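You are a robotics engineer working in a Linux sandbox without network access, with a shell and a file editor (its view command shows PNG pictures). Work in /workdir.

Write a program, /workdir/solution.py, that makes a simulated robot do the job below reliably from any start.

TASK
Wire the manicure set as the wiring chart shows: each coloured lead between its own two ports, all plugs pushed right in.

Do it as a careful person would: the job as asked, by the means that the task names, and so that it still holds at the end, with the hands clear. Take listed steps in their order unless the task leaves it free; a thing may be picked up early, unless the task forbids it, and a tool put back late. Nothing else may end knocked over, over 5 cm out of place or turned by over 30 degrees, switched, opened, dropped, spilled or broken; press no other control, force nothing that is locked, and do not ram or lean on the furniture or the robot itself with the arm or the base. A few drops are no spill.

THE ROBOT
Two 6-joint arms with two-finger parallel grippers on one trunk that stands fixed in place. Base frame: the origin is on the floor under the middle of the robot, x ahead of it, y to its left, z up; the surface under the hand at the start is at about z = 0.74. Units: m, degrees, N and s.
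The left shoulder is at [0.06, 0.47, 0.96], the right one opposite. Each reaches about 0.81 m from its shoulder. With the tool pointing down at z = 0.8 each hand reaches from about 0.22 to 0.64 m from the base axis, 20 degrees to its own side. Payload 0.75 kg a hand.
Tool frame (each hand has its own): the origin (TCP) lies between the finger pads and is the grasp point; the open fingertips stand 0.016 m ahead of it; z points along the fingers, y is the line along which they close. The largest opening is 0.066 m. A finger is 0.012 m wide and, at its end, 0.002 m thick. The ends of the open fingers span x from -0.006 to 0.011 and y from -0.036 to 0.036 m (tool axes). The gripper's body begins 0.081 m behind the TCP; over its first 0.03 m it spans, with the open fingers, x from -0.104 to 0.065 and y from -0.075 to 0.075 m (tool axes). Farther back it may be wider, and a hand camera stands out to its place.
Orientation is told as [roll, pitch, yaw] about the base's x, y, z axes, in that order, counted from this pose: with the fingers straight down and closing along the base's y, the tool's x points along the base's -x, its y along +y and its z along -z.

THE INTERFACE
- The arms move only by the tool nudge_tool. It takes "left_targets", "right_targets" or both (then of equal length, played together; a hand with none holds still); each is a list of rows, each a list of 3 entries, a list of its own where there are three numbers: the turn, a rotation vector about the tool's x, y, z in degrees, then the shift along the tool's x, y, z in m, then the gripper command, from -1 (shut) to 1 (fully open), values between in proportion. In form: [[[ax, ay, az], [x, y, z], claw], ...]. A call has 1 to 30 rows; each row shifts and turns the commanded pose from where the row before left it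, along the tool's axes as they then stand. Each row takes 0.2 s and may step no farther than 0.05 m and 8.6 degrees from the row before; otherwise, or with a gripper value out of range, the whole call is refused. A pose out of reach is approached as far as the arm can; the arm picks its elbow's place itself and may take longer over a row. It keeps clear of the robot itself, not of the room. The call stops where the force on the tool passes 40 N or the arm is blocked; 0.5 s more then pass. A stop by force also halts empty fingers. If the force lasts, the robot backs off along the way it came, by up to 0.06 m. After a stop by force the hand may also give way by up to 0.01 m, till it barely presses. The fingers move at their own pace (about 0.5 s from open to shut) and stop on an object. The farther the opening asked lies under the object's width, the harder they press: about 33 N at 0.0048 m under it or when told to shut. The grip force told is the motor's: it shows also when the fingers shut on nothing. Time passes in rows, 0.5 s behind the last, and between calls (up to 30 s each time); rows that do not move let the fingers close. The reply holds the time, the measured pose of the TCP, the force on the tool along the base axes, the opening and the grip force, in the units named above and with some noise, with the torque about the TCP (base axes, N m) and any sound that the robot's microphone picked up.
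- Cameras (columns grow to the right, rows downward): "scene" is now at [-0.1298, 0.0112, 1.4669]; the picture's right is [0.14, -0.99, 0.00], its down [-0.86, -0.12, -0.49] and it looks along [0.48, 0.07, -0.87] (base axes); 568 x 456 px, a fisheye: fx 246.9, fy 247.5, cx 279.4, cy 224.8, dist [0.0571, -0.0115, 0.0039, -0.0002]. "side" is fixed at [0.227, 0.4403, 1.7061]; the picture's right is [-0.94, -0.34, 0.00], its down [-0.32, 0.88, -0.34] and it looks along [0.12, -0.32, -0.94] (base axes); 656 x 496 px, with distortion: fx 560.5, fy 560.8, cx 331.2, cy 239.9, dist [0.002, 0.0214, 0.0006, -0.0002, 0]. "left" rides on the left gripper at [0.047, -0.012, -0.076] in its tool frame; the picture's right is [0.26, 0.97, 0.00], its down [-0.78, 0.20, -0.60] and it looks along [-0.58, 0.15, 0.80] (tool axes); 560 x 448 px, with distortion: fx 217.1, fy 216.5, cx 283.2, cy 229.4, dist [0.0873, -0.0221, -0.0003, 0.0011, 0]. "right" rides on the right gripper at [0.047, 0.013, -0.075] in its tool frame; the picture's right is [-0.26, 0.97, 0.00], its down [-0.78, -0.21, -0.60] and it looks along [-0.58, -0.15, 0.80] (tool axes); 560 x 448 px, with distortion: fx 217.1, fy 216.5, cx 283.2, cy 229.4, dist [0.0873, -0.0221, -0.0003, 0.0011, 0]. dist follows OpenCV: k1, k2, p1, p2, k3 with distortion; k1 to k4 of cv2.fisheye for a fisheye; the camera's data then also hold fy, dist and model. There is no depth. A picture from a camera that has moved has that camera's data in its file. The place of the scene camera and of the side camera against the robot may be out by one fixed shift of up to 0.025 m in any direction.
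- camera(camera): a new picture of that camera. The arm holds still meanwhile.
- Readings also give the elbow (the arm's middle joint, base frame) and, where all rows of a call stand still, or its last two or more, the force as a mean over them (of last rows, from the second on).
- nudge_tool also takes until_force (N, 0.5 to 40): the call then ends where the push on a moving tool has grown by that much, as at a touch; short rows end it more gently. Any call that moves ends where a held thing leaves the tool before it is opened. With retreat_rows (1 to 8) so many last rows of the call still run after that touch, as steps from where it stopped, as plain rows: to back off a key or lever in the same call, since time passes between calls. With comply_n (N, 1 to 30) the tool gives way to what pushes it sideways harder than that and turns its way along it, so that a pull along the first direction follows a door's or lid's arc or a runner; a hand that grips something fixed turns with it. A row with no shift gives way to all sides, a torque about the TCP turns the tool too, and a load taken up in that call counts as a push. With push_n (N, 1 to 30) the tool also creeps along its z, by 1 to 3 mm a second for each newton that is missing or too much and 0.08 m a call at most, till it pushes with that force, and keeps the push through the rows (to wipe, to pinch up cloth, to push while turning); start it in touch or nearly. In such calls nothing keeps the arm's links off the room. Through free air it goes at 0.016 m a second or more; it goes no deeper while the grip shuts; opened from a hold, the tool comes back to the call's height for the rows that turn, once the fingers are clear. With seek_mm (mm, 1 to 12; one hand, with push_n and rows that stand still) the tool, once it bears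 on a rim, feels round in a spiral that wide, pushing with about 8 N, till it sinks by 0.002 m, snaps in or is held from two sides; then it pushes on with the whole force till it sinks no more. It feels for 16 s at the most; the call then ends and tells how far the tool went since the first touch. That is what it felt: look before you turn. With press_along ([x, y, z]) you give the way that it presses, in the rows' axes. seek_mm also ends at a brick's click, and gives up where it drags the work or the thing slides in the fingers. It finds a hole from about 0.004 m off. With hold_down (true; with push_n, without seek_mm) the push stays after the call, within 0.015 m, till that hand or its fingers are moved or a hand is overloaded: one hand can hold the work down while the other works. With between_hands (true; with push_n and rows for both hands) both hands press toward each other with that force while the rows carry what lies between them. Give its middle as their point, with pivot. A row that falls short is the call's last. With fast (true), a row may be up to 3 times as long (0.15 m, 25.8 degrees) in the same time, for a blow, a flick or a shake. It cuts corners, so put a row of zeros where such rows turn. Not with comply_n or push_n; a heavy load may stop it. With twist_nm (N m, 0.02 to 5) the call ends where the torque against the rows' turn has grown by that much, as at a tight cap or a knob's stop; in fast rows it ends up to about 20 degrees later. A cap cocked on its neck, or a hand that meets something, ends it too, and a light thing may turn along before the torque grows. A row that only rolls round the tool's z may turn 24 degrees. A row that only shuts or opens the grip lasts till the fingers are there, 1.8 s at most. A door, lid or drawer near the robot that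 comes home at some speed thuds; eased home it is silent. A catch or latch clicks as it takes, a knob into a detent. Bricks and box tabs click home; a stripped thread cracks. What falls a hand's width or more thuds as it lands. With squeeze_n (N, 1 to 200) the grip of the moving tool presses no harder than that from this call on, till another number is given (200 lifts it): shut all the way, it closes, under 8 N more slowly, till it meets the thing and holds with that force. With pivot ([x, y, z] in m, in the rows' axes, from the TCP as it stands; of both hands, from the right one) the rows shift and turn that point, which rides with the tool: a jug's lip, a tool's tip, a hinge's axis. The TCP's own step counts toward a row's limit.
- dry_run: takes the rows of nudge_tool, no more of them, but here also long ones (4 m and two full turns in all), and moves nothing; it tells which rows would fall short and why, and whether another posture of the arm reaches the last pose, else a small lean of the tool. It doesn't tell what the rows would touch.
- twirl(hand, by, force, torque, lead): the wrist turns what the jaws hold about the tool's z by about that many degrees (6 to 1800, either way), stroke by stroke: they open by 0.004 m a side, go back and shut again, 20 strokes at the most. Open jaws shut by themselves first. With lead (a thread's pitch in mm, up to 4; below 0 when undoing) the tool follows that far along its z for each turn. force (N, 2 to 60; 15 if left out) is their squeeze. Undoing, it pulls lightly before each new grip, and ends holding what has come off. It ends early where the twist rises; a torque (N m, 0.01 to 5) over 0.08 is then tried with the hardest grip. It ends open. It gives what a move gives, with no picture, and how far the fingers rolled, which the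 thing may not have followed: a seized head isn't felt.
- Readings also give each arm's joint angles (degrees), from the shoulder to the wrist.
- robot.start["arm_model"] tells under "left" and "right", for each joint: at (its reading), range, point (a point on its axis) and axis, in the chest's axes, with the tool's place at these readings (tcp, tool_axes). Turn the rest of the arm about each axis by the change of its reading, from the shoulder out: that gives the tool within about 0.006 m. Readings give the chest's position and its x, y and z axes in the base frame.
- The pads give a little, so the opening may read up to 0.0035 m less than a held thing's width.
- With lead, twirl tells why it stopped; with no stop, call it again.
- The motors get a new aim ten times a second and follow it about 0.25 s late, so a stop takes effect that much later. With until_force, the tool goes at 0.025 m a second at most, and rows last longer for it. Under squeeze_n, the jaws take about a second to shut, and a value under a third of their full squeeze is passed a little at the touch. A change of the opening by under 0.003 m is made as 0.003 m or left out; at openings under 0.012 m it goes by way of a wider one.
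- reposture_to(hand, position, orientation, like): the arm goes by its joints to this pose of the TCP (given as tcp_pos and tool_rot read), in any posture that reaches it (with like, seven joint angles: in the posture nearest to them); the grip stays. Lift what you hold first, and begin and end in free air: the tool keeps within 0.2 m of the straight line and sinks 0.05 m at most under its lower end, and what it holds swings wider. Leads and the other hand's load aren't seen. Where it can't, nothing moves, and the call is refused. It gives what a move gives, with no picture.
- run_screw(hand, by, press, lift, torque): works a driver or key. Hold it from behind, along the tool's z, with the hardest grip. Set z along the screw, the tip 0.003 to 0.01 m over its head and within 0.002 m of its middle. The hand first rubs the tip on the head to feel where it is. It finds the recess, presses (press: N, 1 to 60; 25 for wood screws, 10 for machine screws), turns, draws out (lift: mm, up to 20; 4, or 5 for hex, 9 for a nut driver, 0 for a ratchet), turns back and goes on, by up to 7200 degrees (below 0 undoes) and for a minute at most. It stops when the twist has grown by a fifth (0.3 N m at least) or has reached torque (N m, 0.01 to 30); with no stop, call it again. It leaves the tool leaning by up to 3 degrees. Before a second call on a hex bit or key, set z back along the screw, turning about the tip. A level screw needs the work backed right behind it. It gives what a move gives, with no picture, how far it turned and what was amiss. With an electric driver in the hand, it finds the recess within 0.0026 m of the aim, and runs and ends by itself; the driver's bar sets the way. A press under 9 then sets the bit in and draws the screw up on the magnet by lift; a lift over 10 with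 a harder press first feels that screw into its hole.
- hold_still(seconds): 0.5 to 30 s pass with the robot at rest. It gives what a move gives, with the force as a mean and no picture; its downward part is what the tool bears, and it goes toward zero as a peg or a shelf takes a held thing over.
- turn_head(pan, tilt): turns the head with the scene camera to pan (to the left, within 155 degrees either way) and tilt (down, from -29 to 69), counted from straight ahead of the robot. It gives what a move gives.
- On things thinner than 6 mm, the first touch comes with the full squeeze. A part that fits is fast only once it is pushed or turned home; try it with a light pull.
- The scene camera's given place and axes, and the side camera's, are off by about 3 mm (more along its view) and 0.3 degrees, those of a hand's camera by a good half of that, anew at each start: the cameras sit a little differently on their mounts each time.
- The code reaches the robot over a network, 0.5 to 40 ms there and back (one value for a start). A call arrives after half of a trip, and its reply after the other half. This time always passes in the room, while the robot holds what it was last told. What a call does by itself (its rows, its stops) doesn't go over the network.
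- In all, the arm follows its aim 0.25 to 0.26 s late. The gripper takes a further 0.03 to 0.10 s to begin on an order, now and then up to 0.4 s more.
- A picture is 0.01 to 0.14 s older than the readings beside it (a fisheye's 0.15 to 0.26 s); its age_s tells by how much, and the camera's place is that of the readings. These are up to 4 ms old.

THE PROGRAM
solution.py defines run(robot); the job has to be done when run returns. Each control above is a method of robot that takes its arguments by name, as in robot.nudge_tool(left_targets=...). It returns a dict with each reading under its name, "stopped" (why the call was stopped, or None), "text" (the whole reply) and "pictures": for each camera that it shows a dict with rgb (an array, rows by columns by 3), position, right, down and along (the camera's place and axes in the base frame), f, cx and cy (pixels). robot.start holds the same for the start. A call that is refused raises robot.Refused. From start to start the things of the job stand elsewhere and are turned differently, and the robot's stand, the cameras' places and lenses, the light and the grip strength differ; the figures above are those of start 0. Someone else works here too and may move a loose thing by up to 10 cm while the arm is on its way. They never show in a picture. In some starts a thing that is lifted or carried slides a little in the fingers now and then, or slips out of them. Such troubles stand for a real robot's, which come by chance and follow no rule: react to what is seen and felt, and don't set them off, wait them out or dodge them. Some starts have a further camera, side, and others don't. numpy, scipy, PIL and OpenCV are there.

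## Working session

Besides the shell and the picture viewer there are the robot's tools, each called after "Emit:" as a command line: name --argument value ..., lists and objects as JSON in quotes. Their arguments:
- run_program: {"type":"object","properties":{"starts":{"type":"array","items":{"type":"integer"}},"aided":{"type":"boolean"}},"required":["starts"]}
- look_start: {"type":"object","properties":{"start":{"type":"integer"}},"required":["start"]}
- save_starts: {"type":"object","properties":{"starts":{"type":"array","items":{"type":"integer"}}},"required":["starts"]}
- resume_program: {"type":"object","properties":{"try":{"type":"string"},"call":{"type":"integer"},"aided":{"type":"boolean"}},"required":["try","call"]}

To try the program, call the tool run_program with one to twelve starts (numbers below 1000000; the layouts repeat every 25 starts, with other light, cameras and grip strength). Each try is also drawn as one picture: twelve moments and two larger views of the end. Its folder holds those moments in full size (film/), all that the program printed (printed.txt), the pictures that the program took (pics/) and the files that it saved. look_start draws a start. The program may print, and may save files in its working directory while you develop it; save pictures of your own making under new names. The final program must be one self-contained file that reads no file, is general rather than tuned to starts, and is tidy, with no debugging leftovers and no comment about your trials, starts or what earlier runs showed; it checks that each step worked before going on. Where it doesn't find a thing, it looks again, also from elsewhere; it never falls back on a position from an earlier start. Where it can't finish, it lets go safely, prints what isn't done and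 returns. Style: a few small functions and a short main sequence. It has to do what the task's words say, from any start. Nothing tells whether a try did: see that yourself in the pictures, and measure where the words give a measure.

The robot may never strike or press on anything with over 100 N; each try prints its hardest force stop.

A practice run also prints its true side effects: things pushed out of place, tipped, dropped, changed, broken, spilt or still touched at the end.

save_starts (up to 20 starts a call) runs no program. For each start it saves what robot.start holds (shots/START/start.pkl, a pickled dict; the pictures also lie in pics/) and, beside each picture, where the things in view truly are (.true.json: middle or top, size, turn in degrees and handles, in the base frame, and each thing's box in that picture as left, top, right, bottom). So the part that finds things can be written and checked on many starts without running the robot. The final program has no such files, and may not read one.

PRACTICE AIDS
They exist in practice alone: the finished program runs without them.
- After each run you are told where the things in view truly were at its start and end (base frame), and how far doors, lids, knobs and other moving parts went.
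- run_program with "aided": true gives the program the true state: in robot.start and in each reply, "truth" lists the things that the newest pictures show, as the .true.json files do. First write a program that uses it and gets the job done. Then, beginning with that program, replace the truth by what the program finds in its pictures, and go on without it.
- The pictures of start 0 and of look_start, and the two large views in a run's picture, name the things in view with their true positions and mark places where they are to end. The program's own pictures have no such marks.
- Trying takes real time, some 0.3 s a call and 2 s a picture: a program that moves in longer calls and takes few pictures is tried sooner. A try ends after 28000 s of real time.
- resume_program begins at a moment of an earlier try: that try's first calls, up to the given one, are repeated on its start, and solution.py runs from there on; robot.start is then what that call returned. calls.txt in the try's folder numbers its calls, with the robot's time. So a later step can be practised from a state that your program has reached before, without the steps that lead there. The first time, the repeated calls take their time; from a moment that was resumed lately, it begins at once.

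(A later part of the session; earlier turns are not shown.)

View /workdir/v/g1.png

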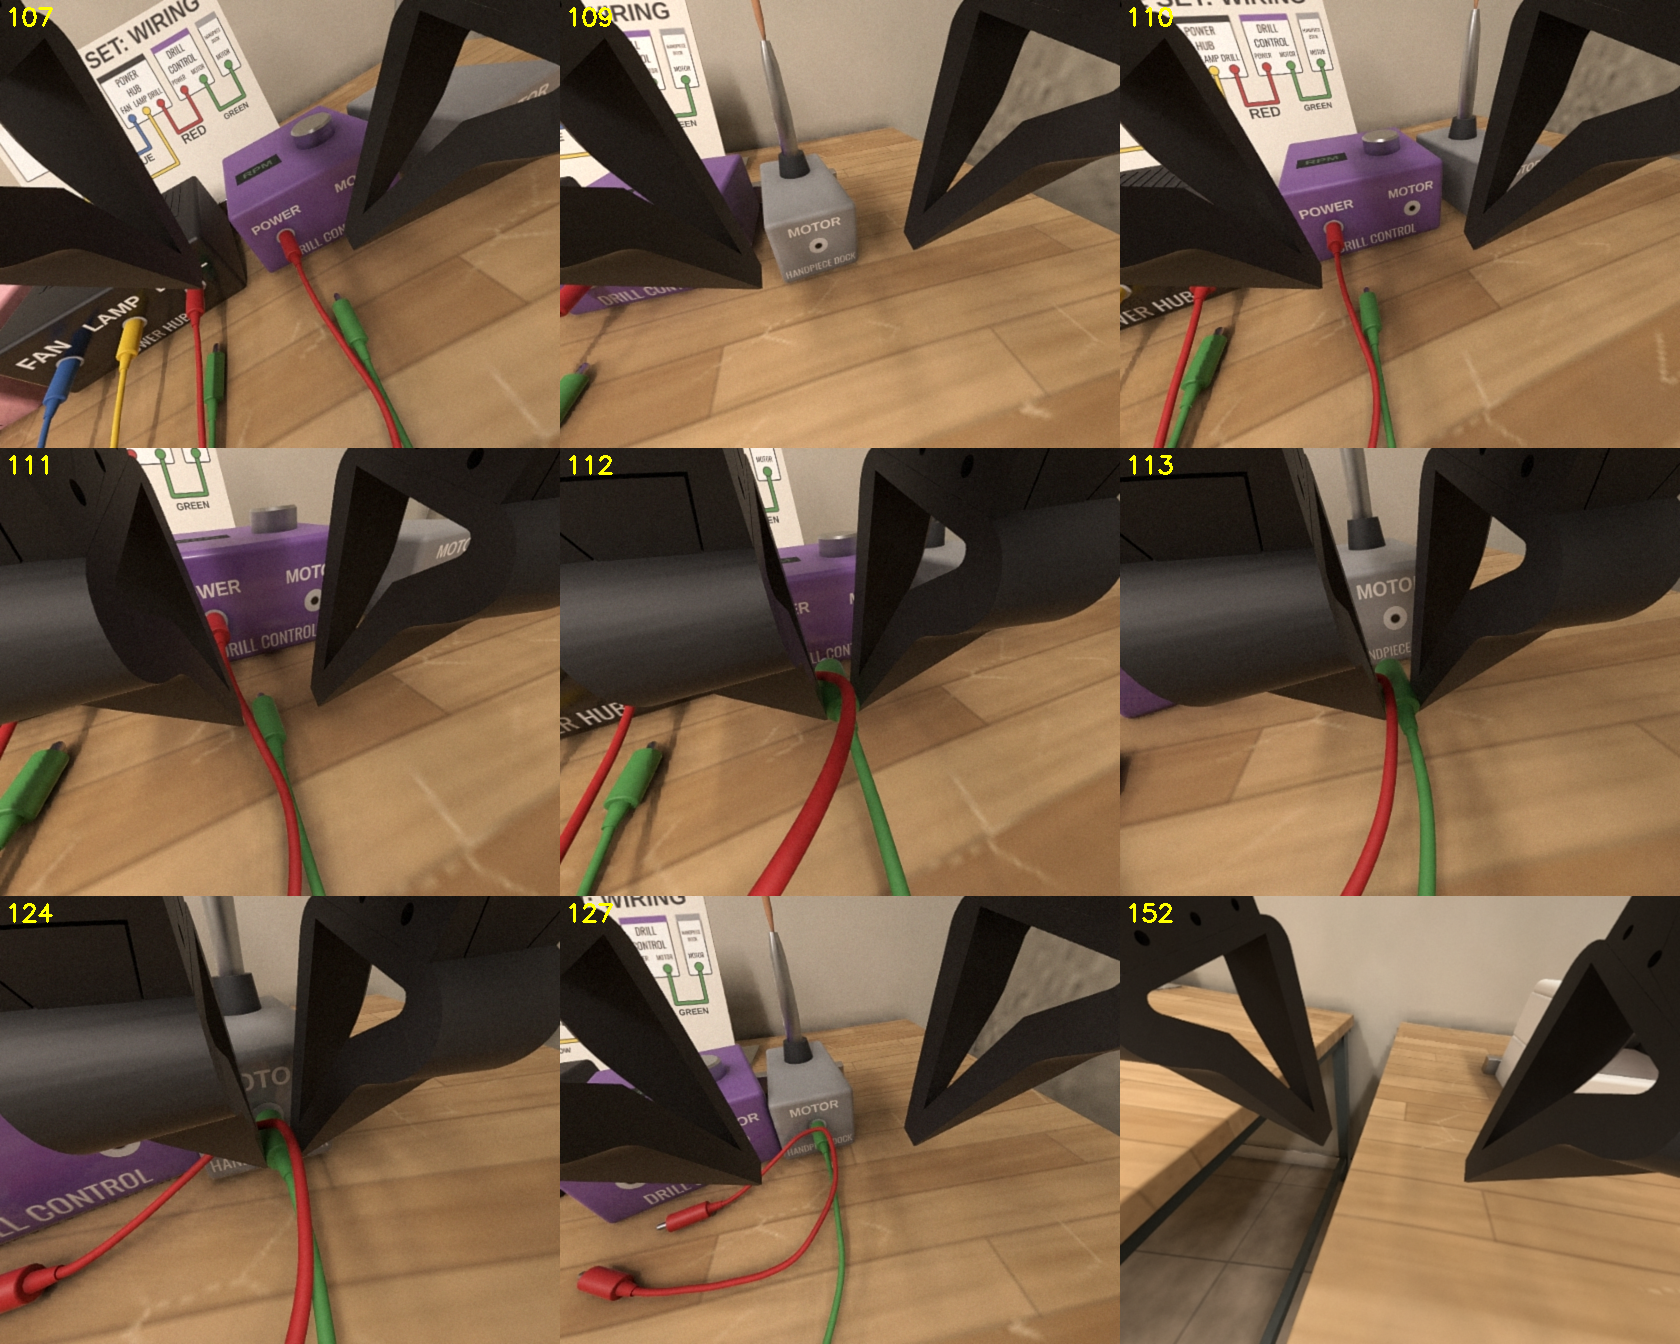

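```bash
cd /workdir && wc -l src/*.py && cat src/a_head.py src/b_face.py src/c_plug.py
```

```text
  104 src/a_head.py
  157 src/b_face.py
  131 src/c_plug.py
  143 src/d_arm.py
   78 src/e_scene.py
  108 src/f_plan.py
   42 src/f_trim.py
  102 src/g_take.py
  137 src/h_plug_in.py
  107 src/i_main.py
 1109 total
"""Wires the manicure set: finds each lead's plugs, carries them to their ports and pushes them home."""
from functools import lru_cache
from itertools import product

import cv2
import numpy as np
from scipy.optimize import least_squares
from scipy.spatial.transform import Rotation

TABLE = 0.74
UP = np.array([0.0, 0.0, 1.0])
TOOL_DOWN = np.diag([-1.0, 1.0, -1.0])


class Trouble(Exception):
    """A step did not work."""


# ---------------------------------------------------------------- geometry

def unit(v):
    return v / np.linalg.norm(v, axis=-1, keepdims=True)


def turn(vector):
    return Rotation.from_rotvec(vector).as_matrix()


def turn_of(matrix):
    return Rotation.from_matrix(matrix).as_rotvec()


def heading(yaw):
    return np.array([np.cos(yaw), np.sin(yaw), 0.0])


def yaw_of(v):
    return np.arctan2(v[1], v[0])


def pose(axes, origin):
    matrix = np.eye(4)
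    matrix[:3, :3], matrix[:3, 3] = axes, origin
    return matrix


def carry(matrix, points):
    return np.asarray(points) @ matrix[:3, :3].T + matrix[:3, 3]


def moved(matrix, step):
    """The pose shifted by step[:3] and turned by step[3:], both in its own axes."""
    return matrix @ pose(turn(step[3:]), step[:3])


def shifted(matrix, offset):
    return pose(matrix[:3, :3], matrix[:3, 3] + offset)


def distance(one, other):
    return np.linalg.norm(one[:3, 3] - other[:3, 3])


def step_between(start, end):
    relative = np.linalg.inv(start) @ end
    return np.r_[relative[:3, 3], turn_of(relative[:3, :3])]


class View:
    """One picture with its lens and the pose that the robot gives for its camera."""

    def __init__(self, picture):
        self.rgb = picture["rgb"]
        self.grey = self.rgb[..., 1].astype(np.float32)
        axes = np.array([picture["right"], picture["down"], picture["along"]]).T
        self.pose = pose(Rotation.from_matrix(axes).as_matrix(), picture["position"])
        self.focal = np.array([picture["f"], picture.get("fy", picture["f"])])
        self.centre = np.array([picture["cx"], picture["cy"]])
        self.dist = np.array(picture.get("dist", np.zeros(5)), float)
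        self.fisheye = picture.get("model") == "fisheye"
        self.free = np.ones(self.grey.shape, np.uint8)

    def pixels(self, points):
        """Pixels of points given in the camera's own axes."""
        depth = np.maximum(points[..., 2], 1e-4)
        x, y, d = points[..., 0] / depth, points[..., 1] / depth, self.dist
        if self.fisheye:
            radius = np.hypot(x, y) + 1e-12
            a = np.arctan(radius)
            k = a * (1 + d[0] * a ** 2 + d[1] * a ** 4 + d[2] * a ** 6 + d[3] * a ** 8) / radius
            return np.stack([x * k, y * k], -1) * self.focal + self.centre
        r2 = np.minimum(x * x + y * y, 3.5)
        k = 1 + d[0] * r2 + d[1] * r2 ** 2 + d[4] * r2 ** 3
        bent = [x * k + 2 * d[2] * x * y + d[3] * (r2 + 2 * x * x), y * k + d[2] * (r2 + 2 * y * y) + 2 * d[3] * x * y]
        return np.stack(bent, -1) * self.focal + self.centre

    def project(self, points):
        return self.pixels(carry(np.linalg.inv(self.pose), points))

    def sample(self, image, points):
        """The image's values at a grid of points given in the base frame."""
        at = self.project(points).astype(np.float32)
        return cv2.remap(image, at[..., 0], at[..., 1], cv2.INTER_LINEAR)


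# ---------------------------------------------------------------- the units' front faces
# Face axes: to the right, up, and out towards the robot, from the middle of the lower edge.

PORT_HEIGHT, RING_RADIUS, HOLE_RADIUS = 0.036, 0.009, 0.0035
# Lettering in mm: baseline, height, and where one letter gives way to the next, counted from the word's middle.
WORDS = {
    "POWER": (53.4, 9.0, [-23.4, -15.4, -6.1, 6.4, 14.5, 23.3]),
    "MOTOR": (53.3, 9.2, [-23.6, -13.4, -3.3, 4.2, 14.3, 23.7]),
    "FAN": (50.6, 13.6, [-18.0, -8.6, 5.2, 17.9]),
    "LAMP": (51.6, 12.1, [-23.1, -13.8, -1.3, 12.1, 23.5]),
    "DRILL": (51.8, 11.4, [-23.4, -12.0, -0.3, 3.9, 14.1, 23.9]),
    "NAIL LAMP": (3.0, 13.6, [-30.9, -23.2, -14.9, -11.2, -3.8, -1.3, 4.4, 12.7, 22.6, 30.6]),
    "DUST EXTRACTOR": (3.2, 12.7, [-49.5, -41.5, -33.5, -26.3, -19.7, -16.1, -10.3, -2.8, 3.8, 11.4, 18.9, 26.9, 33.0, 41.5, 49.4]),
    "POWER HUB": (3.5, 12.7, [-34.2, -27.1, -19.0, -7.7, -1.5, 6.3, 9.7, 17.9, 26.4, 34.5]),
    "DRILL CONTROL": (3.1, 12.8, [-43.7, -35.6, -27.8, -24.2, -17.7, -10.9, -8.9, -0.9, 7.5, 15.2, 21.9, 29.3, 37.8, 44.5]),
    "HANDPIECE DOCK": (5.4, 9.2, [-35.8, -30.0, -24.1, -18.7, -12.5, -7.1, -4.7, -0.3, 5.7, 10.3, 12.6, 18.5, 24.3, 30.1, 35.6]),
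}
STROKE = {"label": 0.14, "name": 0.115}
GAP = {"label": 0.13, "name": 0.125}
# The ports from left to right, as the chart has them too: unit, label, place along the face.
PORTS = [("NAIL LAMP", "POWER", 0.05), ("DUST EXTRACTOR", "POWER", 0.035),
         ("POWER HUB", "FAN", -0.06), ("POWER HUB", "LAMP", 0.0), ("POWER HUB", "DRILL", 0.06),
         ("DRILL CONTROL", "POWER", -0.04), ("DRILL CONTROL", "MOTOR", 0.04), ("HANDPIECE DOCK", "MOTOR", 0.0)]
DARK_INK = ("NAIL LAMP", "DUST EXTRACTOR")
CELL = 0.0005


@lru_cache(None)
def glyph(letter, stroke):
    """A letter's ink, 100 pixels each way, with a blank border."""
    ink = np.zeros((200, 200), np.uint8)
    cv2.putText(ink, letter, (25, 160), cv2.FONT_HERSHEY_SIMPLEX, 4, 255, round(110 * stroke))
    x, y, w, h = cv2.boundingRect(ink) if ink.any() else (0, 0, 1, 1)
    return np.pad(cv2.resize(ink[y:y + h, x:x + w], (100, 100)), 1).astype(np.float32) / 255


def word_ink(text, kind, u, v, blur):
    """The blurred ink of a word on a regular grid of places, in mm."""
    baseline, height, edges = WORDS[text]
    fine_u, fine_v = np.meshgrid(np.arange(u.min() - 6, u.max() + 6, 0.125), np.arange(v.min() - 6, v.max() + 6, 0.125))
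    ink, gap = 0, GAP[kind] * height
    for letter, left, right in zip(text, edges, edges[1:]):
        across = (fine_u - left - gap / 2) / (right - left - gap) * 100 + 0.5
        down = (baseline + height - fine_v) / height * 100 + 0.5
        ink = ink + cv2.remap(glyph(letter, STROKE[kind]), np.float32(across), np.float32(down), cv2.INTER_LINEAR)
    return cv2.GaussianBlur(ink, (0, 0), blur * 8)[48::4, 48::4][:u.shape[0], :u.shape[1]]


@lru_cache(None)
def face_marks(name, blur):
    """Each word and ring of a face as a grid of points with its blurred layers of ink."""
    marks, labels = [], [(label, place) for owner, label, place in PORTS if owner == name]
    for text, place in labels + [(name, 0.0)]:
        baseline, height, edges = WORDS[text]
        u, v = np.meshgrid(np.arange(edges[0] - 1.5, edges[-1] + 1.5, 0.5), baseline + np.arange(-1.5, height + 2, 0.5))
        ink = word_ink(text, "name" if text == name else "label", u, v, blur)
        marks.append((np.stack([u / 1e3 + place, v / 1e3, 0 * u], -1), [-ink if name in DARK_INK else ink]))
    for _, place in labels:
        u, v = np.meshgrid(*[np.arange(-0.012, 0.0121, CELL)] * 2)
        hole, ring = (1 / (1 + np.exp((np.hypot(u, v) - r) * 1700 / blur)) for r in (HOLE_RADIUS, RING_RADIUS))
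        marks.append((np.stack([u + place, v + PORT_HEIGHT, 0 * u], -1), [-hole, ring]))
    return marks


def mark_equations(view, face, points, layers, blur):
    """Normal equations for the face's pose from one mark, and how well the mark matches."""
    world = carry(face, points)
    seen = view.sample(view.free * np.float32(1), world) > 0.99
    grey = view.sample(view.grey, world)
    if blur > 0.7:
        sigma = np.sqrt(blur ** 2 - 0.7 ** 2) / (1e3 * CELL)
        grey = cv2.GaussianBlur(grey * seen, (0, 0), sigma) / (cv2.GaussianBlur(np.float32(seen), (0, 0), sigma) + 1e-6)
    if seen.sum() < 150 or layers[0][seen].std() + layers[-1][seen].std() < 0.12:
        return None
    spots, grey = points[seen], grey[seen]
    offset = (spots[:, :2] - spots[:, :2].mean(0)) * 100
    shading = np.c_[np.ones(len(spots)), offset, offset[:, 0] ** 2]
    basis = np.c_[np.array([layer[seen] for layer in layers]).T, shading]
    fit = np.linalg.lstsq(basis, grey, rcond=None)[0]
    residual = grey - basis @ fit
    unexplained = grey - shading @ np.linalg.lstsq(shading, grey, rcond=None)[0]
    match = np.sqrt(max(0, 1 - residual.var() / (unexplained.var() + 1))) * (fit[0] > 0 or len(layers) > 1)
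    dv, du = (slope[seen] / CELL for slope in np.gradient(sum(a * layer for a, layer in zip(fit, layers))))
    sight = spots - carry(np.linalg.inv(face), view.pose[:3, 3])
    slope = np.c_[du, dv, -(du * sight[:, 0] + dv * sight[:, 1]) / sight[:, 2]]
    jacobian = -np.c_[slope, np.cross(spots, slope)]
    jacobian -= basis @ np.linalg.lstsq(basis, jacobian, rcond=None)[0]
    noise = residual.var() + 1
    weight = match ** 4 / (1 + residual ** 2 / (4 * noise)) / (noise * 25 * blur ** 2)
    return jacobian.T * weight @ jacobian, jacobian.T * weight @ residual, match, seen.sum()


def align_face(view, name, face, prior, stiffness, blurs=(2.5, 2.5, 2.5, 1.5, 1.5, 1.5, 0.8, 0.8, 0.8, 0.8)):
    """Refines a face's pose in one picture. Gives the pose, its information, the match and the area seen."""
    for blur in blurs:
        parts = [mark_equations(view, face, *mark, blur) for mark in face_marks(name, blur)]
        parts = [part for part in parts if part]
        if not parts:
            return face, stiffness, 0.0, 0.0
        information = stiffness + sum(part[0] for part in parts)
        pull = sum(part[1] for part in parts) + stiffness @ step_between(face, prior)
        face = moved(face, np.linalg.solve(information, pull))
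    area = sum(part[3] for part in parts)
    return face, information, sum(part[2] * part[3] for part in parts) / area, area * CELL ** 2



def detail(image, seen):
    """The strokes in a picture of 1 mm cells, without its shading."""
    fine, coarse = (cv2.GaussianBlur(image * seen, (0, 0), s) / (cv2.GaussianBlur(seen, (0, 0), s) + 1e-6) for s in (0.9, 3))
    return np.float32((fine - coarse) * seen)


@lru_cache(None)
def face_template(name):
    ink, support = np.zeros((2, 70, 201), np.float32)
    for points, layers in face_marks(name, 0.8):
        columns, rows = (np.round(points[..., :2] * 1e3).astype(int) + [100, 0]).T
        ink[rows, columns] = (layers[0] + sum(layers[1:]) * (0.0 if name in DARK_INK else 0.8)).T
        support[rows, columns] = 1
    return detail(ink, support), support


def face_guesses(view, name, guess, reach, twist):
    """The best places for a face round a guess, by correlation at several depths and slants."""
    ink, support = face_template(name)
    margin, found = round(reach * 1e3), []
    u, v = np.meshgrid(np.arange(-100 - margin, 101 + margin), np.arange(-margin, 70 + margin))
    grid, eye = np.stack([u, v, 0 * u], -1) / 1e3, carry(np.linalg.inv(guess), view.pose[:3, 3])
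    pivot = pose(np.eye(3), [np.clip(eye[0], -0.06, 0.06), PORT_HEIGHT, 0])
    slants = np.arange(-twist, twist + 0.01, 0.05)
    for depth, yaw, roll in product(np.linspace(-reach, reach, 2 * round(reach / 0.01) + 1) * 0.8, slants, slants):
        plane = moved(guess @ pivot, np.r_[depth * unit(eye - pivot[:3, 3]), 0, yaw, roll]) @ np.linalg.inv(pivot)
        at = view.project(carry(plane, grid[::5, ::5])).astype(np.float32)
        at = cv2.remap(at, np.float32(u - u[0, 0]) / 5, np.float32(v - v[0, 0]) / 5, cv2.INTER_LINEAR, borderValue=(-999, -999))
        seen = cv2.remap(view.free, at, None, cv2.INTER_NEAREST).astype(np.float32)
        strokes = detail(np.log(cv2.remap(view.grey, at, None, cv2.INTER_LINEAR) + 10), seen)
        strokes /= np.sqrt(cv2.GaussianBlur(strokes ** 2, (0, 0), 4) + 0.03 ** 2)
        agreement, own, other = (cv2.matchTemplate(a, b, cv2.TM_CCORR)
                                 for a, b in ((strokes, ink), (seen, ink ** 2), (strokes ** 2, support)))
        score = agreement / np.sqrt((own + 2) * (other + 50)) * np.maximum(own, 0) ** 0.15
        _, best, _, (column, row) = cv2.minMaxLoc(score)
        found.append((best, moved(plane, np.r_[column - margin, row - margin, 0, 0, 0, 0] / 1e3)))
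    return [face for _, face in sorted(found, key=lambda item: -item[0])]


def find_face(view, name, guess, reach, twist=0.05):
    """A face's pose in one picture and its match, from a guess that may be out by reach."""
    stiffness = np.diag(1 / np.array([reach, reach, reach, 0.05, twist + 0.02, twist + 0.02]) ** 2)
    best = guess, 0.0, 0.0
    for start in face_guesses(view, name, guess, reach, twist)[:3]:
        face, _, match, area = align_face(view, name, start, guess, stiffness, (1.5, 1.5, 1.5, 0.8, 0.8, 0.8))
        best = max(best, (face, match, area), key=lambda fit: fit[1])
        if match > 0.8:
            break
    return best


# ---------------------------------------------------------------- colours and plugs
# Plug axes: x towards the pin, from the middle of the body.

WOOD = np.array([0.25, -0.38])
# Log red/green and log blue/green, counted from the wood's.
CHROMA = {"yellow": (-0.03, -0.7), "green": (-0.65, -0.25), "red": (0.85, 0.25), "blue": (-0.55, 0.72),
          "pink": (0.13, 0.33), "purple": (0.15, 0.72), "neutral": (-0.2, 0.33), "wood": (0.0, 0.0)}
LEADS = {"yellow": (0.3, 0.7, -1), "green": (-0.8, 1, -0.2), "red": (1, -1, 0), "blue": (-1, 0, 1)}
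PLUG_RADIUS, BODY_END, PIN_TIP = 0.007, 0.014, 0.024
MAP_CELL = 0.002
PLUG_PARTS = [[(BODY_END, 0.0068), (0.0, 0.0069), (-BODY_END, 0.0069)], [(-BODY_END, 0.00395), (-0.025, 0.00255)]]


@lru_cache(4)
def chroma(view):
    smooth = np.log(cv2.GaussianBlur(np.float32(view.rgb), (0, 0), 0.6) + 4)
    ratios = np.float32(smooth[..., ::2] - smooth[..., 1:2] - WOOD)
    x, y = np.mgrid[0.3:0.52:0.004, -0.35:0.65:0.004]
    table = view.sample(np.dstack([ratios, view.grey * view.free]), np.dstack([x, y, 0 * x + TABLE])).reshape(-1, 3)
    wood = table[(np.linalg.norm(table[:, :2], axis=1) < 0.45) & (table[:, 2] > 60), :2]
    return ratios - np.median(wood, axis=0) if len(wood) > 100 else ratios


@lru_cache(8)
def tint(view, colour):
    """How much each pixel has of a lead's colour, from 0 to 1."""
    base = np.array(CHROMA["neutral" if colour == "blue" and not view.fisheye else "wood"])
    way = np.array(CHROMA[colour]) - base
    offset = chroma(view) - base
    along = offset @ way / (way @ way)
    aside = np.abs(offset @ unit(np.array([-way[1], way[0]])))
    fitting = np.clip(3 - 2 * aside / (0.08 + 0.2 * np.abs(along)), 0, 1)
    return np.float32(np.clip((along - 0.2) / 0.6, 0, 1) * fitting * np.clip(view.rgb.max(-1) / 15 - 1, 0, 1))


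def hide_leads(view):
    """Masks the leads in a picture, but not their dim reflections."""
    bright = view.rgb.max(-1)
    for coloured in (tint(view, colour) > 0.6 for colour in LEADS):
        if coloured.any():
            coloured &= bright > 0.45 * np.median(bright[coloured])
            view.free[cv2.dilate(cv2.erode(np.uint8(coloured), np.ones((2, 2))), np.ones((5, 5))) > 0] = 0


def plug_outline(view, plug):
    """Points on the plug's outline in its own axes, and the outward directions in the picture."""
    points, normals, angles = [], [], np.linspace(0, 2 * np.pi, 36, endpoint=False)
    for part in PLUG_PARTS:
        rims = np.concatenate([np.c_[x + 0 * angles, r * np.cos(angles), r * np.sin(angles)] for x, r in part])
        flat = view.project(carry(plug, rims))
        hull = cv2.convexHull(np.float32(flat), returnPoints=False)[:, 0]
        hull = np.r_[hull, hull[0]]
        run = np.r_[0, np.cumsum(np.linalg.norm(np.diff(flat[hull], axis=0), axis=1))]
        spaced = np.linspace(0, run[-1], 80 if len(part) > 2 else 40, endpoint=False)
        points.append(np.stack([np.interp(spaced, run, c) for c in rims[hull].T], -1))
        line = view.project(carry(plug, points[-1]))
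        normals.append(unit(np.roll(line, -1, 0) - np.roll(line, 1, 0))[:, ::-1] * [1, -1])
    return np.concatenate(points), np.concatenate(normals)


def colour_edges(view, colour, places, normals, reach):
    """How far out from each place the lead's colour ends, in pixels, and whether it does so clearly."""
    steps = np.arange(-reach - 3, reach + 3.1, 0.5)
    at = np.float32(places[:, None] + normals[:, None] * steps[:, None])
    contrast = cv2.GaussianBlur(np.float32(view.rgb @ np.array(LEADS[colour], float)), (0, 0), 0.7)
    contrast, share = (cv2.remap(image, at[..., 0], at[..., 1], cv2.INTER_LINEAR) for image in (contrast, tint(view, colour)))
    fall = contrast[:, 5:-7] - contrast[:, 7:-5]
    clear = (share[:, 2:-10] > 0.45) & (share[:, 12:] < 0.4) & (fall > 2)
    best = np.clip(np.argmax(fall * clear, axis=1), 1, fall.shape[1] - 2)
    before, peak, after = (fall[np.arange(len(best)), best + i] for i in (-1, 0, 1))
    fraction = np.clip((before - after) / np.minimum(2 * (before + after - 2 * peak), -1e-3), -1, 1)
    return steps[6 + best] + fraction / 2, clear[np.arange(len(best)), best] & (peak >= np.maximum(before, after))


def fit_plug(view, colour, prior, spread, hidden=None):
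    """Refines a plug's pose in one picture. Gives the pose and the share of its outline that was found."""
    plug = prior
    for reach in (9, 9, 6, 4, 3, 2, 2, 2):
        points, normals = plug_outline(view, plug)
        places = view.project(carry(plug, points))
        offsets, clear = colour_edges(view, colour, places, normals, reach)
        if hidden:
            clear &= ~hidden(points)
        nudged = [view.project(carry(moved(plug, step), points)) for step in np.eye(6) * 1e-5]
        jacobian = ((np.array(nudged) - places) * normals).sum(-1).T / 1e-5
        weight = clear / (1 + (offsets / (0.25 * reach)) ** 2) / (0.5 * reach) ** 2
        stiffness = np.diag(1 / np.asarray(spread) ** 2)
        pull = jacobian.T * weight @ offsets + stiffness @ step_between(plug, prior)
        plug = moved(plug, np.linalg.solve(jacobian.T * weight @ jacobian + stiffness, pull))
    return plug, np.mean(clear & (np.abs(offsets) < 1))


def table_grid(middle, reach):
    x, y = np.meshgrid(*[np.arange(m - r, m + r, MAP_CELL) for m, r in zip(middle, reach)], indexing="ij")
    return np.stack([x, y, 0 * x + middle[2]], -1)


def correlate(image, pattern):
    return cv2.filter2D(np.float32(image), -1, np.float32(pattern), borderType=cv2.BORDER_CONSTANT)


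@lru_cache(None)
def plug_patterns():
    """For each heading, what a lying plug looks like from above: a coloured body and tail with bare sides."""
    x, y = np.mgrid[-20:21, -20:21] * MAP_CELL
    patterns = {}
    for yaw in np.radians(np.arange(-180, 180, 7.5)):
        along, across = x * np.cos(yaw) + y * np.sin(yaw), np.abs(y * np.cos(yaw) - x * np.sin(yaw))
        body = (np.abs(along) < BODY_END) & (np.abs(across - 0.004) < 0.0022)
        tail = (np.abs(along + 0.025) < 0.011) & (across < 0.0025)
        nose = (np.abs(along - 0.026) < 0.006) & (across < 0.007)
        sides = (np.abs(along + 0.005) < 0.028) & (across < 0.016) & (across > np.where(along < -0.02, 0.006, 0.01))
        parts = zip((body, tail, nose, sides), (0.85, 0.2, -0.4, -0.7))
        patterns[yaw] = cv2.GaussianBlur(np.float32(sum(weight * part / part.sum() for part, weight in parts)), (0, 0), 0.6)
    return patterns


def lying_plugs(view, colour, middle, reach):
    """Plugs of a colour on the table round a place, as (score, pose), the clearest first."""
    grid = table_grid(middle, np.add(reach, 0.04))
    share = view.sample(tint(view, colour) * view.free, grid)
    scores = np.array([correlate(share, pattern) for pattern in plug_patterns().values()])
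    best, found = scores.max(0) * (np.abs(grid - middle)[..., :2] <= reach).all(-1), []
    while best.max() > 0.3:
        at = np.unravel_index(best.argmax(), best.shape)
        yaw = list(plug_patterns())[scores[:, at[0], at[1]].argmax()]
        found.append((best[at], pose(turn(UP * yaw), grid[at])))
        best[np.linalg.norm(grid - grid[at] + 0.008 * heading(yaw), axis=-1) < 0.03] = 0
    return found
```

```bash
cd /workdir && cat src/d_arm.py src/e_scene.py src/f_plan.py
```

```text
# ---------------------------------------------------------------- the arms

JOINTS = [0, 1, 3, 4, 5, 6]
# A joint rests behind its command by its sag, and by its friction against the way that it last moved.
SAG = np.radians([0.0, -0.35, 0.07, 0.0, 0.0, 0.0])
FRICTION = np.radians([0.17, 1.15, 0.56, 0.15, 0.26, 0.17])
STIFFNESS = np.array([250.0, 270.0, 255.0, 115.0, 260.0, 100.0])
OPEN, AJAR, SHUT = 1.0, 0.0, -1.0
# Where the right hand's fingers stand in its picture, round a plug and wide open. The left hand's is the mirror image.
FINGERS = {0.0126: [[(381, 448), (291, 186), (293, 172), (420, 190), (495, 193), (560, 240), (900, 448)],
                    [(268, 448), (274, 243), (266, 183), (160, 257), (20, 305), (0, 380), (0, 448)]],
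           0.066: [[(503, 448), (350, 183), (350, 153), (560, 155), (640, 155), (720, 160), (900, 448)],
                   [(185, 448), (226, 214), (213, 189), (55, 266), (-110, 305), (-130, 380), (0, 448)]]}
# A held plug shows how far the camera sits to one side; the fingers move by this many pixels for each metre of that.
FINGER_PIXELS = 3300


def tool_axes(yaw, tilt, roll):
    """The fingers lean forward by tilt along the heading yaw, and roll about that heading."""
    return Rotation.from_euler("ZXY", [yaw, roll, -tilt]).as_matrix() @ TOOL_DOWN


class Arm:
    """An arm that truly stands off by a shift, with a bias in each joint. Only told and aim are as the robot has them."""

    def __init__(self, robot, side):
        model = robot.start["arm_model"][side]
        chest = np.array(robot.start["chest position"])
        self.robot, self.side, self.sign = robot, side, 1 if side == "left" else -1
        self.zero = np.radians(model["at"])[JOINTS]
        self.limits = np.radians(model["range"])[JOINTS].T
        self.points = np.array(model["point"])[JOINTS] + chest
        self.axes = unit(np.array(model["axis"])[JOINTS])
        self.tool = pose(turn(turn_of(np.array(model["tool_axes"]).T)), model["tcp"] + chest)
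        self.shift, self.bias, self.way, self.claw = np.zeros(3), np.zeros(6), np.zeros(6), OPEN
        self.read(robot.start)
        self.aim, self.held, self.origin = self.told, np.eye(4), None
        self.eye = carry(np.linalg.inv(self.told), robot.start["pictures"][side]["position"])

    def read(self, reply):
        axes = Rotation.from_euler("xyz", reply[self.side + "_tool_rot"], degrees=True).as_matrix() @ TOOL_DOWN
        self.reply, self.told = reply, pose(axes, reply[self.side + "_tcp_pos"])
        readings = np.radians(reply[self.side + "_joint angles"])[JOINTS]
        self.joints = self.solve(shifted(self.told, self.shift), readings)[0] + self.bias
        self.pose = self.forward(self.joints)[0]
        self.opening = reply[self.side + "_opening"]

    def holds_plug(self):
        return self.claw == SHUT and 0.01 < self.opening < 0.015

    def forward(self, joints):
        """The tool's pose and Jacobian at these joint angles."""
        link, axes, points = pose(np.eye(3), self.shift), [], []
        for axis, point, spin in zip(self.axes, self.points, turn(self.axes * (joints - self.zero)[:, None])):
            axes.append(link[:3, :3] @ axis)
            points.append(carry(link, point))
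            link = link @ pose(spin, point - spin @ point)
        tool = link @ self.tool
        return tool, np.c_[np.cross(axes, tool[:3, 3] - points), axes].T

    def as_told(self, joints):
        return shifted(self.forward(joints - self.bias)[0], -self.shift)

    def solve(self, target, joints):
        """The joint angles for a pose, starting from the given ones, and whether they reach it."""
        for _ in range(40):
            tool, jacobian = self.forward(joints)
            error = np.r_[target[:3, 3] - tool[:3, 3], turn_of(target[:3, :3] @ tool[:3, :3].T)]
            if np.abs(error).max() < 1e-5:
                return joints, True
            step = np.linalg.solve(jacobian.T @ jacobian + 1e-5 * np.eye(6), jacobian.T @ error)
            joints = joints + step / max(1, np.abs(step).max() / 0.4)
        return joints, False

    def posture(self, target):
        """The joint angles for a pose with the elbow up and the wrist bent down, or None."""
        azimuth = yaw_of(target[:3, 3] - 0.15 * target[:3, 2] - self.points[1])
        spin = (azimuth - yaw_of(np.cross(target[:3, 1], UP)) + np.pi) % (2 * np.pi) - np.pi
        joints, reached = self.solve(target, np.array([-self.sign * azimuth, 0.5, 1.5, 0.0, 0.8, -self.sign * spin]))
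        within = ((joints > self.limits[0] + 0.05) & (joints < self.limits[1] - 0.05)).all()
        return joints if reached and within and joints[4] > 0.15 else None

    def send(self, commands, **options):
        """Commands a run of joint angles. Tells whether it ran to its end."""
        rows, last = [], self.aim
        for joints in commands:
            aim = self.as_told(joints)
            step = step_between(last, aim)
            count = int(max(np.linalg.norm(step[:3]) / 0.045, np.linalg.norm(step[3:]) / 0.14)) + 1
            for share in np.arange(count, 0, -1):
                step = step_between(last, aim) / share
                rows.append([np.degrees(step[3:]).round(5).tolist(), step[:3].round(7).tolist(), self.claw])
                last = moved(last, step)
        for first in range(0, len(rows), 30):
            self.read(self.robot.nudge_tool(**{self.side + "_targets": rows[first:first + 30]}, **options))
            if self.reply["stopped"] or "out of reach" in self.reply["text"]:
                self.aim, self.way = self.told, np.zeros(6)
                return False
        self.aim = last
        return True

    def lag(self):
        return SAG + self.way * FRICTION

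    def go(self, *targets, pace=0.025):
        """Moves through the targets in straight lines, allowing for each joint's sag and friction."""
        joints, here, commands = self.joints, self.pose, []
        for target in targets:
            first, end = joints, self.solve(target, joints)[0]
            count = int(max(distance(target, here) / pace, np.abs(end - first).max() / (4 * pace))) + 1
            for share in np.arange(1, count + 1) / count:
                between = first + share * (end - first)
                place = here[:3, 3] + share * (target[:3, 3] - here[:3, 3])
                wanted = self.solve(pose(self.forward(between)[0][:3, :3], place), between)[0]
                joints, self.way = wanted, np.where(np.abs(wanted - joints) > 0.001, np.sign(wanted - joints), self.way)
                commands.append(joints + self.lag())
            here = target
        return self.send(commands)

    def creep(self, target):
        """Moves slowly through free air, and learns from where the arm stops what its command truly is."""
        if self.go(target, pace=0.01):
            self.aim = moved(self.aim, 0.7 * step_between(self.aim, self.as_told(self.joints + self.lag())))

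    def grip(self, claw):
        """Stops pressing on whatever the hand touches, and moves the fingers."""
        self.claw, self.way = claw, np.zeros(6)
        if not self.send([self.joints + self.lag()] * 3):
            self.send([self.joints] * 2)

    def look(self):
        return self.mask(View(self.robot.camera(camera=self.side)["pictures"][self.side]))

    def mask(self, view):
        view.pose = self.pose @ np.linalg.inv(self.told) @ view.pose
        (near, narrow), (far, wide) = FINGERS.items()
        for outline in narrow + (self.opening - near) / (far - near) * np.subtract(wide, narrow):
            outline[:, 0] = view.centre[0] - self.sign * (outline[:, 0] - view.centre[0]) + FINGER_PIXELS * self.held[1, 3]
            cv2.fillPoly(view.free, [np.int32(outline)], 0)
        return view



# ---------------------------------------------------------------- the overview

# Width, height, and the colour of the front: its chroma and its log brightness against the wood.
UNITS = {"NAIL LAMP": (0.19, 0.152, (-0.14, 0.25, 0.2)), "DUST EXTRACTOR": (0.17, 0.087, (0.14, 0.33, -0.2)),
         "POWER HUB": (0.19, 0.086, (-0.01, 0.08, -1.2)), "DRILL CONTROL": (0.15, 0.101, (0.06, 0.58, -0.8)),
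         "HANDPIECE DOCK": (0.08, 0.076, (-0.15, 0.27, -0.28))}
FOOT = 0.004
HEAD_POSES = [(5, 52), (15, 44), (-5, 58)]
# Where the chart draws the ports, from the first to the last.
CHART_PLACES = np.array([0, 0.272, 0.433, 0.522, 0.607, 0.744, 0.854, 1])
# How each ink on the chart departs from the paper, in log red/green and log blue/green.
INKS = {"yellow": (0.065, -0.22), "green": (-0.085, -0.14), "red": (0.25, -0.03), "blue": (-0.055, 0.1)}


def find_units(view):
    """The rough pose of each unit's face that shows, from where its colour begins behind the bare wood."""
    grid = table_grid(np.array([0.54, 0.15, TABLE]), (0.2, 0.7))
    bright = np.log(view.sample(view.grey, grid) + 4)
    colours = np.dstack([view.sample(chroma(view), grid), bright - np.median(bright[:40, 150:-150])])
    kinds = np.array([(0, 0, -0.1)] + [colour for _, _, colour in UNITS.values()])
    nearest = np.linalg.norm((colours[:, :, None] - kinds) * [1, 1, 0.3], axis=-1).argmin(-1)
    x, y = np.mgrid[-60:61, -60:61] * MAP_CELL
    faces = {}
    for kind, (name, (width, _, _)) in enumerate(UNITS.items(), 1):
        best = 1.2
        for yaw in np.radians(np.arange(-24, 25, 3)):
            behind, beside = x * np.cos(yaw) + y * np.sin(yaw), np.abs(y * np.cos(yaw) - x * np.sin(yaw)) - width / 2
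            front, wood = ((np.abs(behind - side * 0.012) < 0.012) & (beside < 0) for side in (1, -1))
            flanks = (np.abs(behind - 0.006) < 0.006) & (np.abs(beside - 0.007) < 0.007)
            score = (correlate(nearest == kind, front / front.sum() - 0.5 * flanks / flanks.sum())
                     + correlate(nearest == 0, wood / wood.sum()))
            if score.max() > best:
                best, place = score.max(), grid.reshape(-1, 3)[score.argmax()]
                faces[name] = pose(np.c_[-heading(yaw + np.pi / 2), UP, -heading(yaw)], place + FOOT * UP)
    return faces


def overviews(robot):
    """Pictures of the scene that show all units, each with their faces, from one head pose after another."""
    for pan, tilt in HEAD_POSES:
        robot.turn_head(pan=pan, tilt=tilt)
        view = View(robot.camera(camera="scene")["pictures"]["scene"])
        faces = find_units(view)
        if len(faces) == len(UNITS):
            yield view, faces
    raise Trouble("the units or the chart cannot be made out")


def read_chart(view, faces):
    """The lead's colour for each port, from the upright strokes on the chart behind the hub, or None."""
    left, up = np.meshgrid(np.arange(0.35, -0.35, -0.002), np.arange(0.08, 0.32, 0.002))
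    sheet = view.sample(np.float32(view.rgb), faces["POWER HUB"][:3, 3] + np.dstack([0.2 + up / 4, left, up]))
    sheet = np.log(cv2.blur(sheet, (1, 13)) + 4)
    ink, inks = sheet - cv2.morphologyEx(sheet, cv2.MORPH_CLOSE, np.ones((1, 21))), np.array(list(INKS.values()))
    along = cv2.blur(ink[..., ::2] - ink[..., 1:2], (3, 1)) @ unit(inks).T
    kind = along.argmax(-1)
    combs = np.array([np.rint(first + CHART_PLACES * width) for width in range(120, 190) for first in range(350 - width)], int)
    strokes = np.clip(along.max(-1) / np.linalg.norm(inks, axis=1)[kind], 0, 1.5)[:, combs]
    row, comb = np.unravel_index(strokes.prod(-1).argmax(), strokes.shape[:2])
    wiring = [list(INKS)[index] for index in kind[row, combs[comb]]]
    return wiring if strokes[row, comb].min() > 0.25 and all(wiring.count(colour) == 2 for colour in INKS) else None


def in_front(plug, faces):
    places = [(carry(np.linalg.inv(face), plug[:3, 3]), UNITS[name][0]) for name, face in faces.items()]
    return all(out > 0.008 or abs(across) > width / 2 + 0.01 for (across, _, out), width in places)


def loose_plugs(views, faces, colour, count):
    """The likeliest plugs of a colour that lie in front of the units, from left to right."""
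    middle, plugs = np.array([0.42, 0.15, TABLE + PLUG_RADIUS]), []
    found = [item for view in views for item in lying_plugs(view, colour, middle, (0.24, 0.6))]
    for _, plug in sorted(found, key=lambda item: -item[0]):
        if in_front(plug, faces) and all(distance(plug, other) > 0.025 for other in plugs):
            plugs.append(plug)
    return sorted(plugs[:count], key=lambda plug: -plug[1, 3])


# ---------------------------------------------------------------- choosing an arm and a way to hold it

PAD = np.array([0.0025, 0.0, 0.0112])
HOLD_AT, PIN_LENGTH = -0.004, PIN_TIP - BODY_END
TILTS = np.radians([12, 18, 24, 30])
RELAY_STRAIN = 4
# Corners of the fingers, the gripper's body, its camera and its bracket, in the tool's axes.
HAND = np.array([(x, side * y, z) for side in (1, -1) for x, y, z in [
    (-0.026, 0.045, -0.044), (0.03, 0.045, -0.044), (-0.03, 0.075, -0.081), (0.03, 0.075, -0.081),
    (0.07, 0.03, -0.06), (-0.065, 0.03, -0.09), (-0.104, 0.03, -0.09), (-0.104, 0.03, -0.125)]])


def planned_grip(tilt):
    """Where a well-held plug sits, in the tool's axes."""
    axes = tool_axes(0, tilt, 0).T
    return pose(axes, PAD - HOLD_AT * axes[:, 0])


def hand_for(plug, roll, grip):
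    return moved(plug, np.r_[0, 0, 0, roll, 0, 0]) @ np.linalg.inv(grip)


def socket(face, place, gap):
    """The pose of a plug whose pin is still gap away from a port."""
    tip = carry(face, [place, PORT_HEIGHT, 0]) + gap * unit(face[:3, 2] * [1, 1, 0])
    return pose(np.c_[-face[:3, 2], -face[:3, 0], face[:3, 1]], tip + PIN_TIP * face[:3, 2])


def pin_offset(face, place, plug):
    """Where the pin's tip is from the port: to the right, up and out."""
    return carry(np.linalg.inv(face) @ plug, [PIN_TIP, 0, 0]) - [place, PORT_HEIGHT, 0]


def clearance(hand, faces):
    points = carry(hand, HAND)
    room = points[:, 2].min() - TABLE - 0.015
    for name, face in faces.items():
        width, height, _ = UNITS[name]
        across, up, out = carry(np.linalg.inv(face), points).T
        room = min(room, np.max([np.abs(across) - width / 2, up + FOOT - height, out], axis=0).min())
    return room


def strain(arm, hand, faces, bend):
    """How awkward a pose is: the elbow straighter than bend, the wrist nearly straight, the hand near something."""
    joints = arm.posture(hand)
    if joints is None or joints[2] < 0.7:
        return np.inf
    shortfall = np.array([bend - joints[2], 0.45 - joints[4], 0.006 - clearance(hand, faces)])
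    return (np.maximum(shortfall / [0.3, 0.2, 0.005], 0) ** 2).sum()


def roll_at_port(arm, faces, port, grip):
    """The least strain of plugging in with this grip, and the roll that gives it."""
    name, _, place = port
    return min((sum(strain(arm, hand_for(socket(faces[name], place, gap), roll, grip), faces, bend)
                    for gap, bend in ((0.05, 1.0), (-PIN_LENGTH, 1.5))) + (roll / 0.7) ** 2, roll)
               for roll in -arm.sign * np.radians(np.arange(-10, 41, 10)))


def roll_at_table(arm, faces, plug, tilt):
    """The least strain of taking a lying plug with this tilt, and the roll that gives it."""
    return min((strain(arm, hand_for(plug, roll, planned_grip(tilt)), faces, 0.9) + (roll / 0.12) ** 2, roll)
               for roll in np.radians([0, -7, 7, -14, 14]))


def easiest(ways, what):
    """The (arm, tilt) of the least strain."""
    way = min(ways, key=ways.get)
    if ways[way] > 40:
        raise Trouble(f"the {what} is out of reach")
    return way


def ways_to_port(arms, faces, port):
    """The strain of plugging in, for each (arm, tilt)."""
    return {(arm, tilt): roll_at_port(arm, faces, port, planned_grip(tilt))[0] + ((tilt - 0.33) / 0.2) ** 2
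            for arm, tilt in product(arms, TILTS)}


def ways_to_plug(arms, faces, plug):
    """The strain of taking a lying plug, for each (arm, tilt)."""
    return {(arm, tilt): roll_at_table(arm, faces, plug, tilt)[0] + ((tilt - 0.25) / 0.5) ** 2
            for arm, tilt in product(arms, [*np.radians([-12, 0]), *TILTS])}


def route(arms, faces, to_port, plug):
    """The (arm, tilt) that takes a plug and the one that plugs it in. Where they differ, it is laid down between."""
    to_plug = ways_to_plug(arms, faces, plug)
    direct = {way: to_port[way] + to_plug[way] for way in to_port}
    taker, plugger = easiest(to_plug, "plug"), easiest(to_port, "port")
    if min(direct.values()) < to_plug[taker] + to_port[plugger] + RELAY_STRAIN:
        return (min(direct, key=direct.get),) * 2
    return taker, plugger


def free_spot(view, faces, port, ways):
    """A place on the table near a port, clear of leads, that both ways reach."""
    def trouble(spot):
        clutter = sum(view.sample(tint(view, colour), table_grid(spot[:3, 3], (0.04, 0.024))).mean() for colour in LEADS)
        return 40 * clutter + sum(roll_at_table(arm, faces, spot, tilt)[0] for arm, tilt in ways)

    name, _, place = port
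    spots = [(socket(faces[name], place + aside, gap), aside) for aside in np.arange(-0.15, 0.16, 0.03) for gap in (0.05, 0.08, 0.11)]
    spots = [(shifted(spot, (TABLE + PLUG_RADIUS - spot[2, 3]) * UP), (aside / 0.12) ** 2) for spot, aside in spots]
    return min(spots, key=lambda item: trouble(item[0]) + item[1])[0]
```

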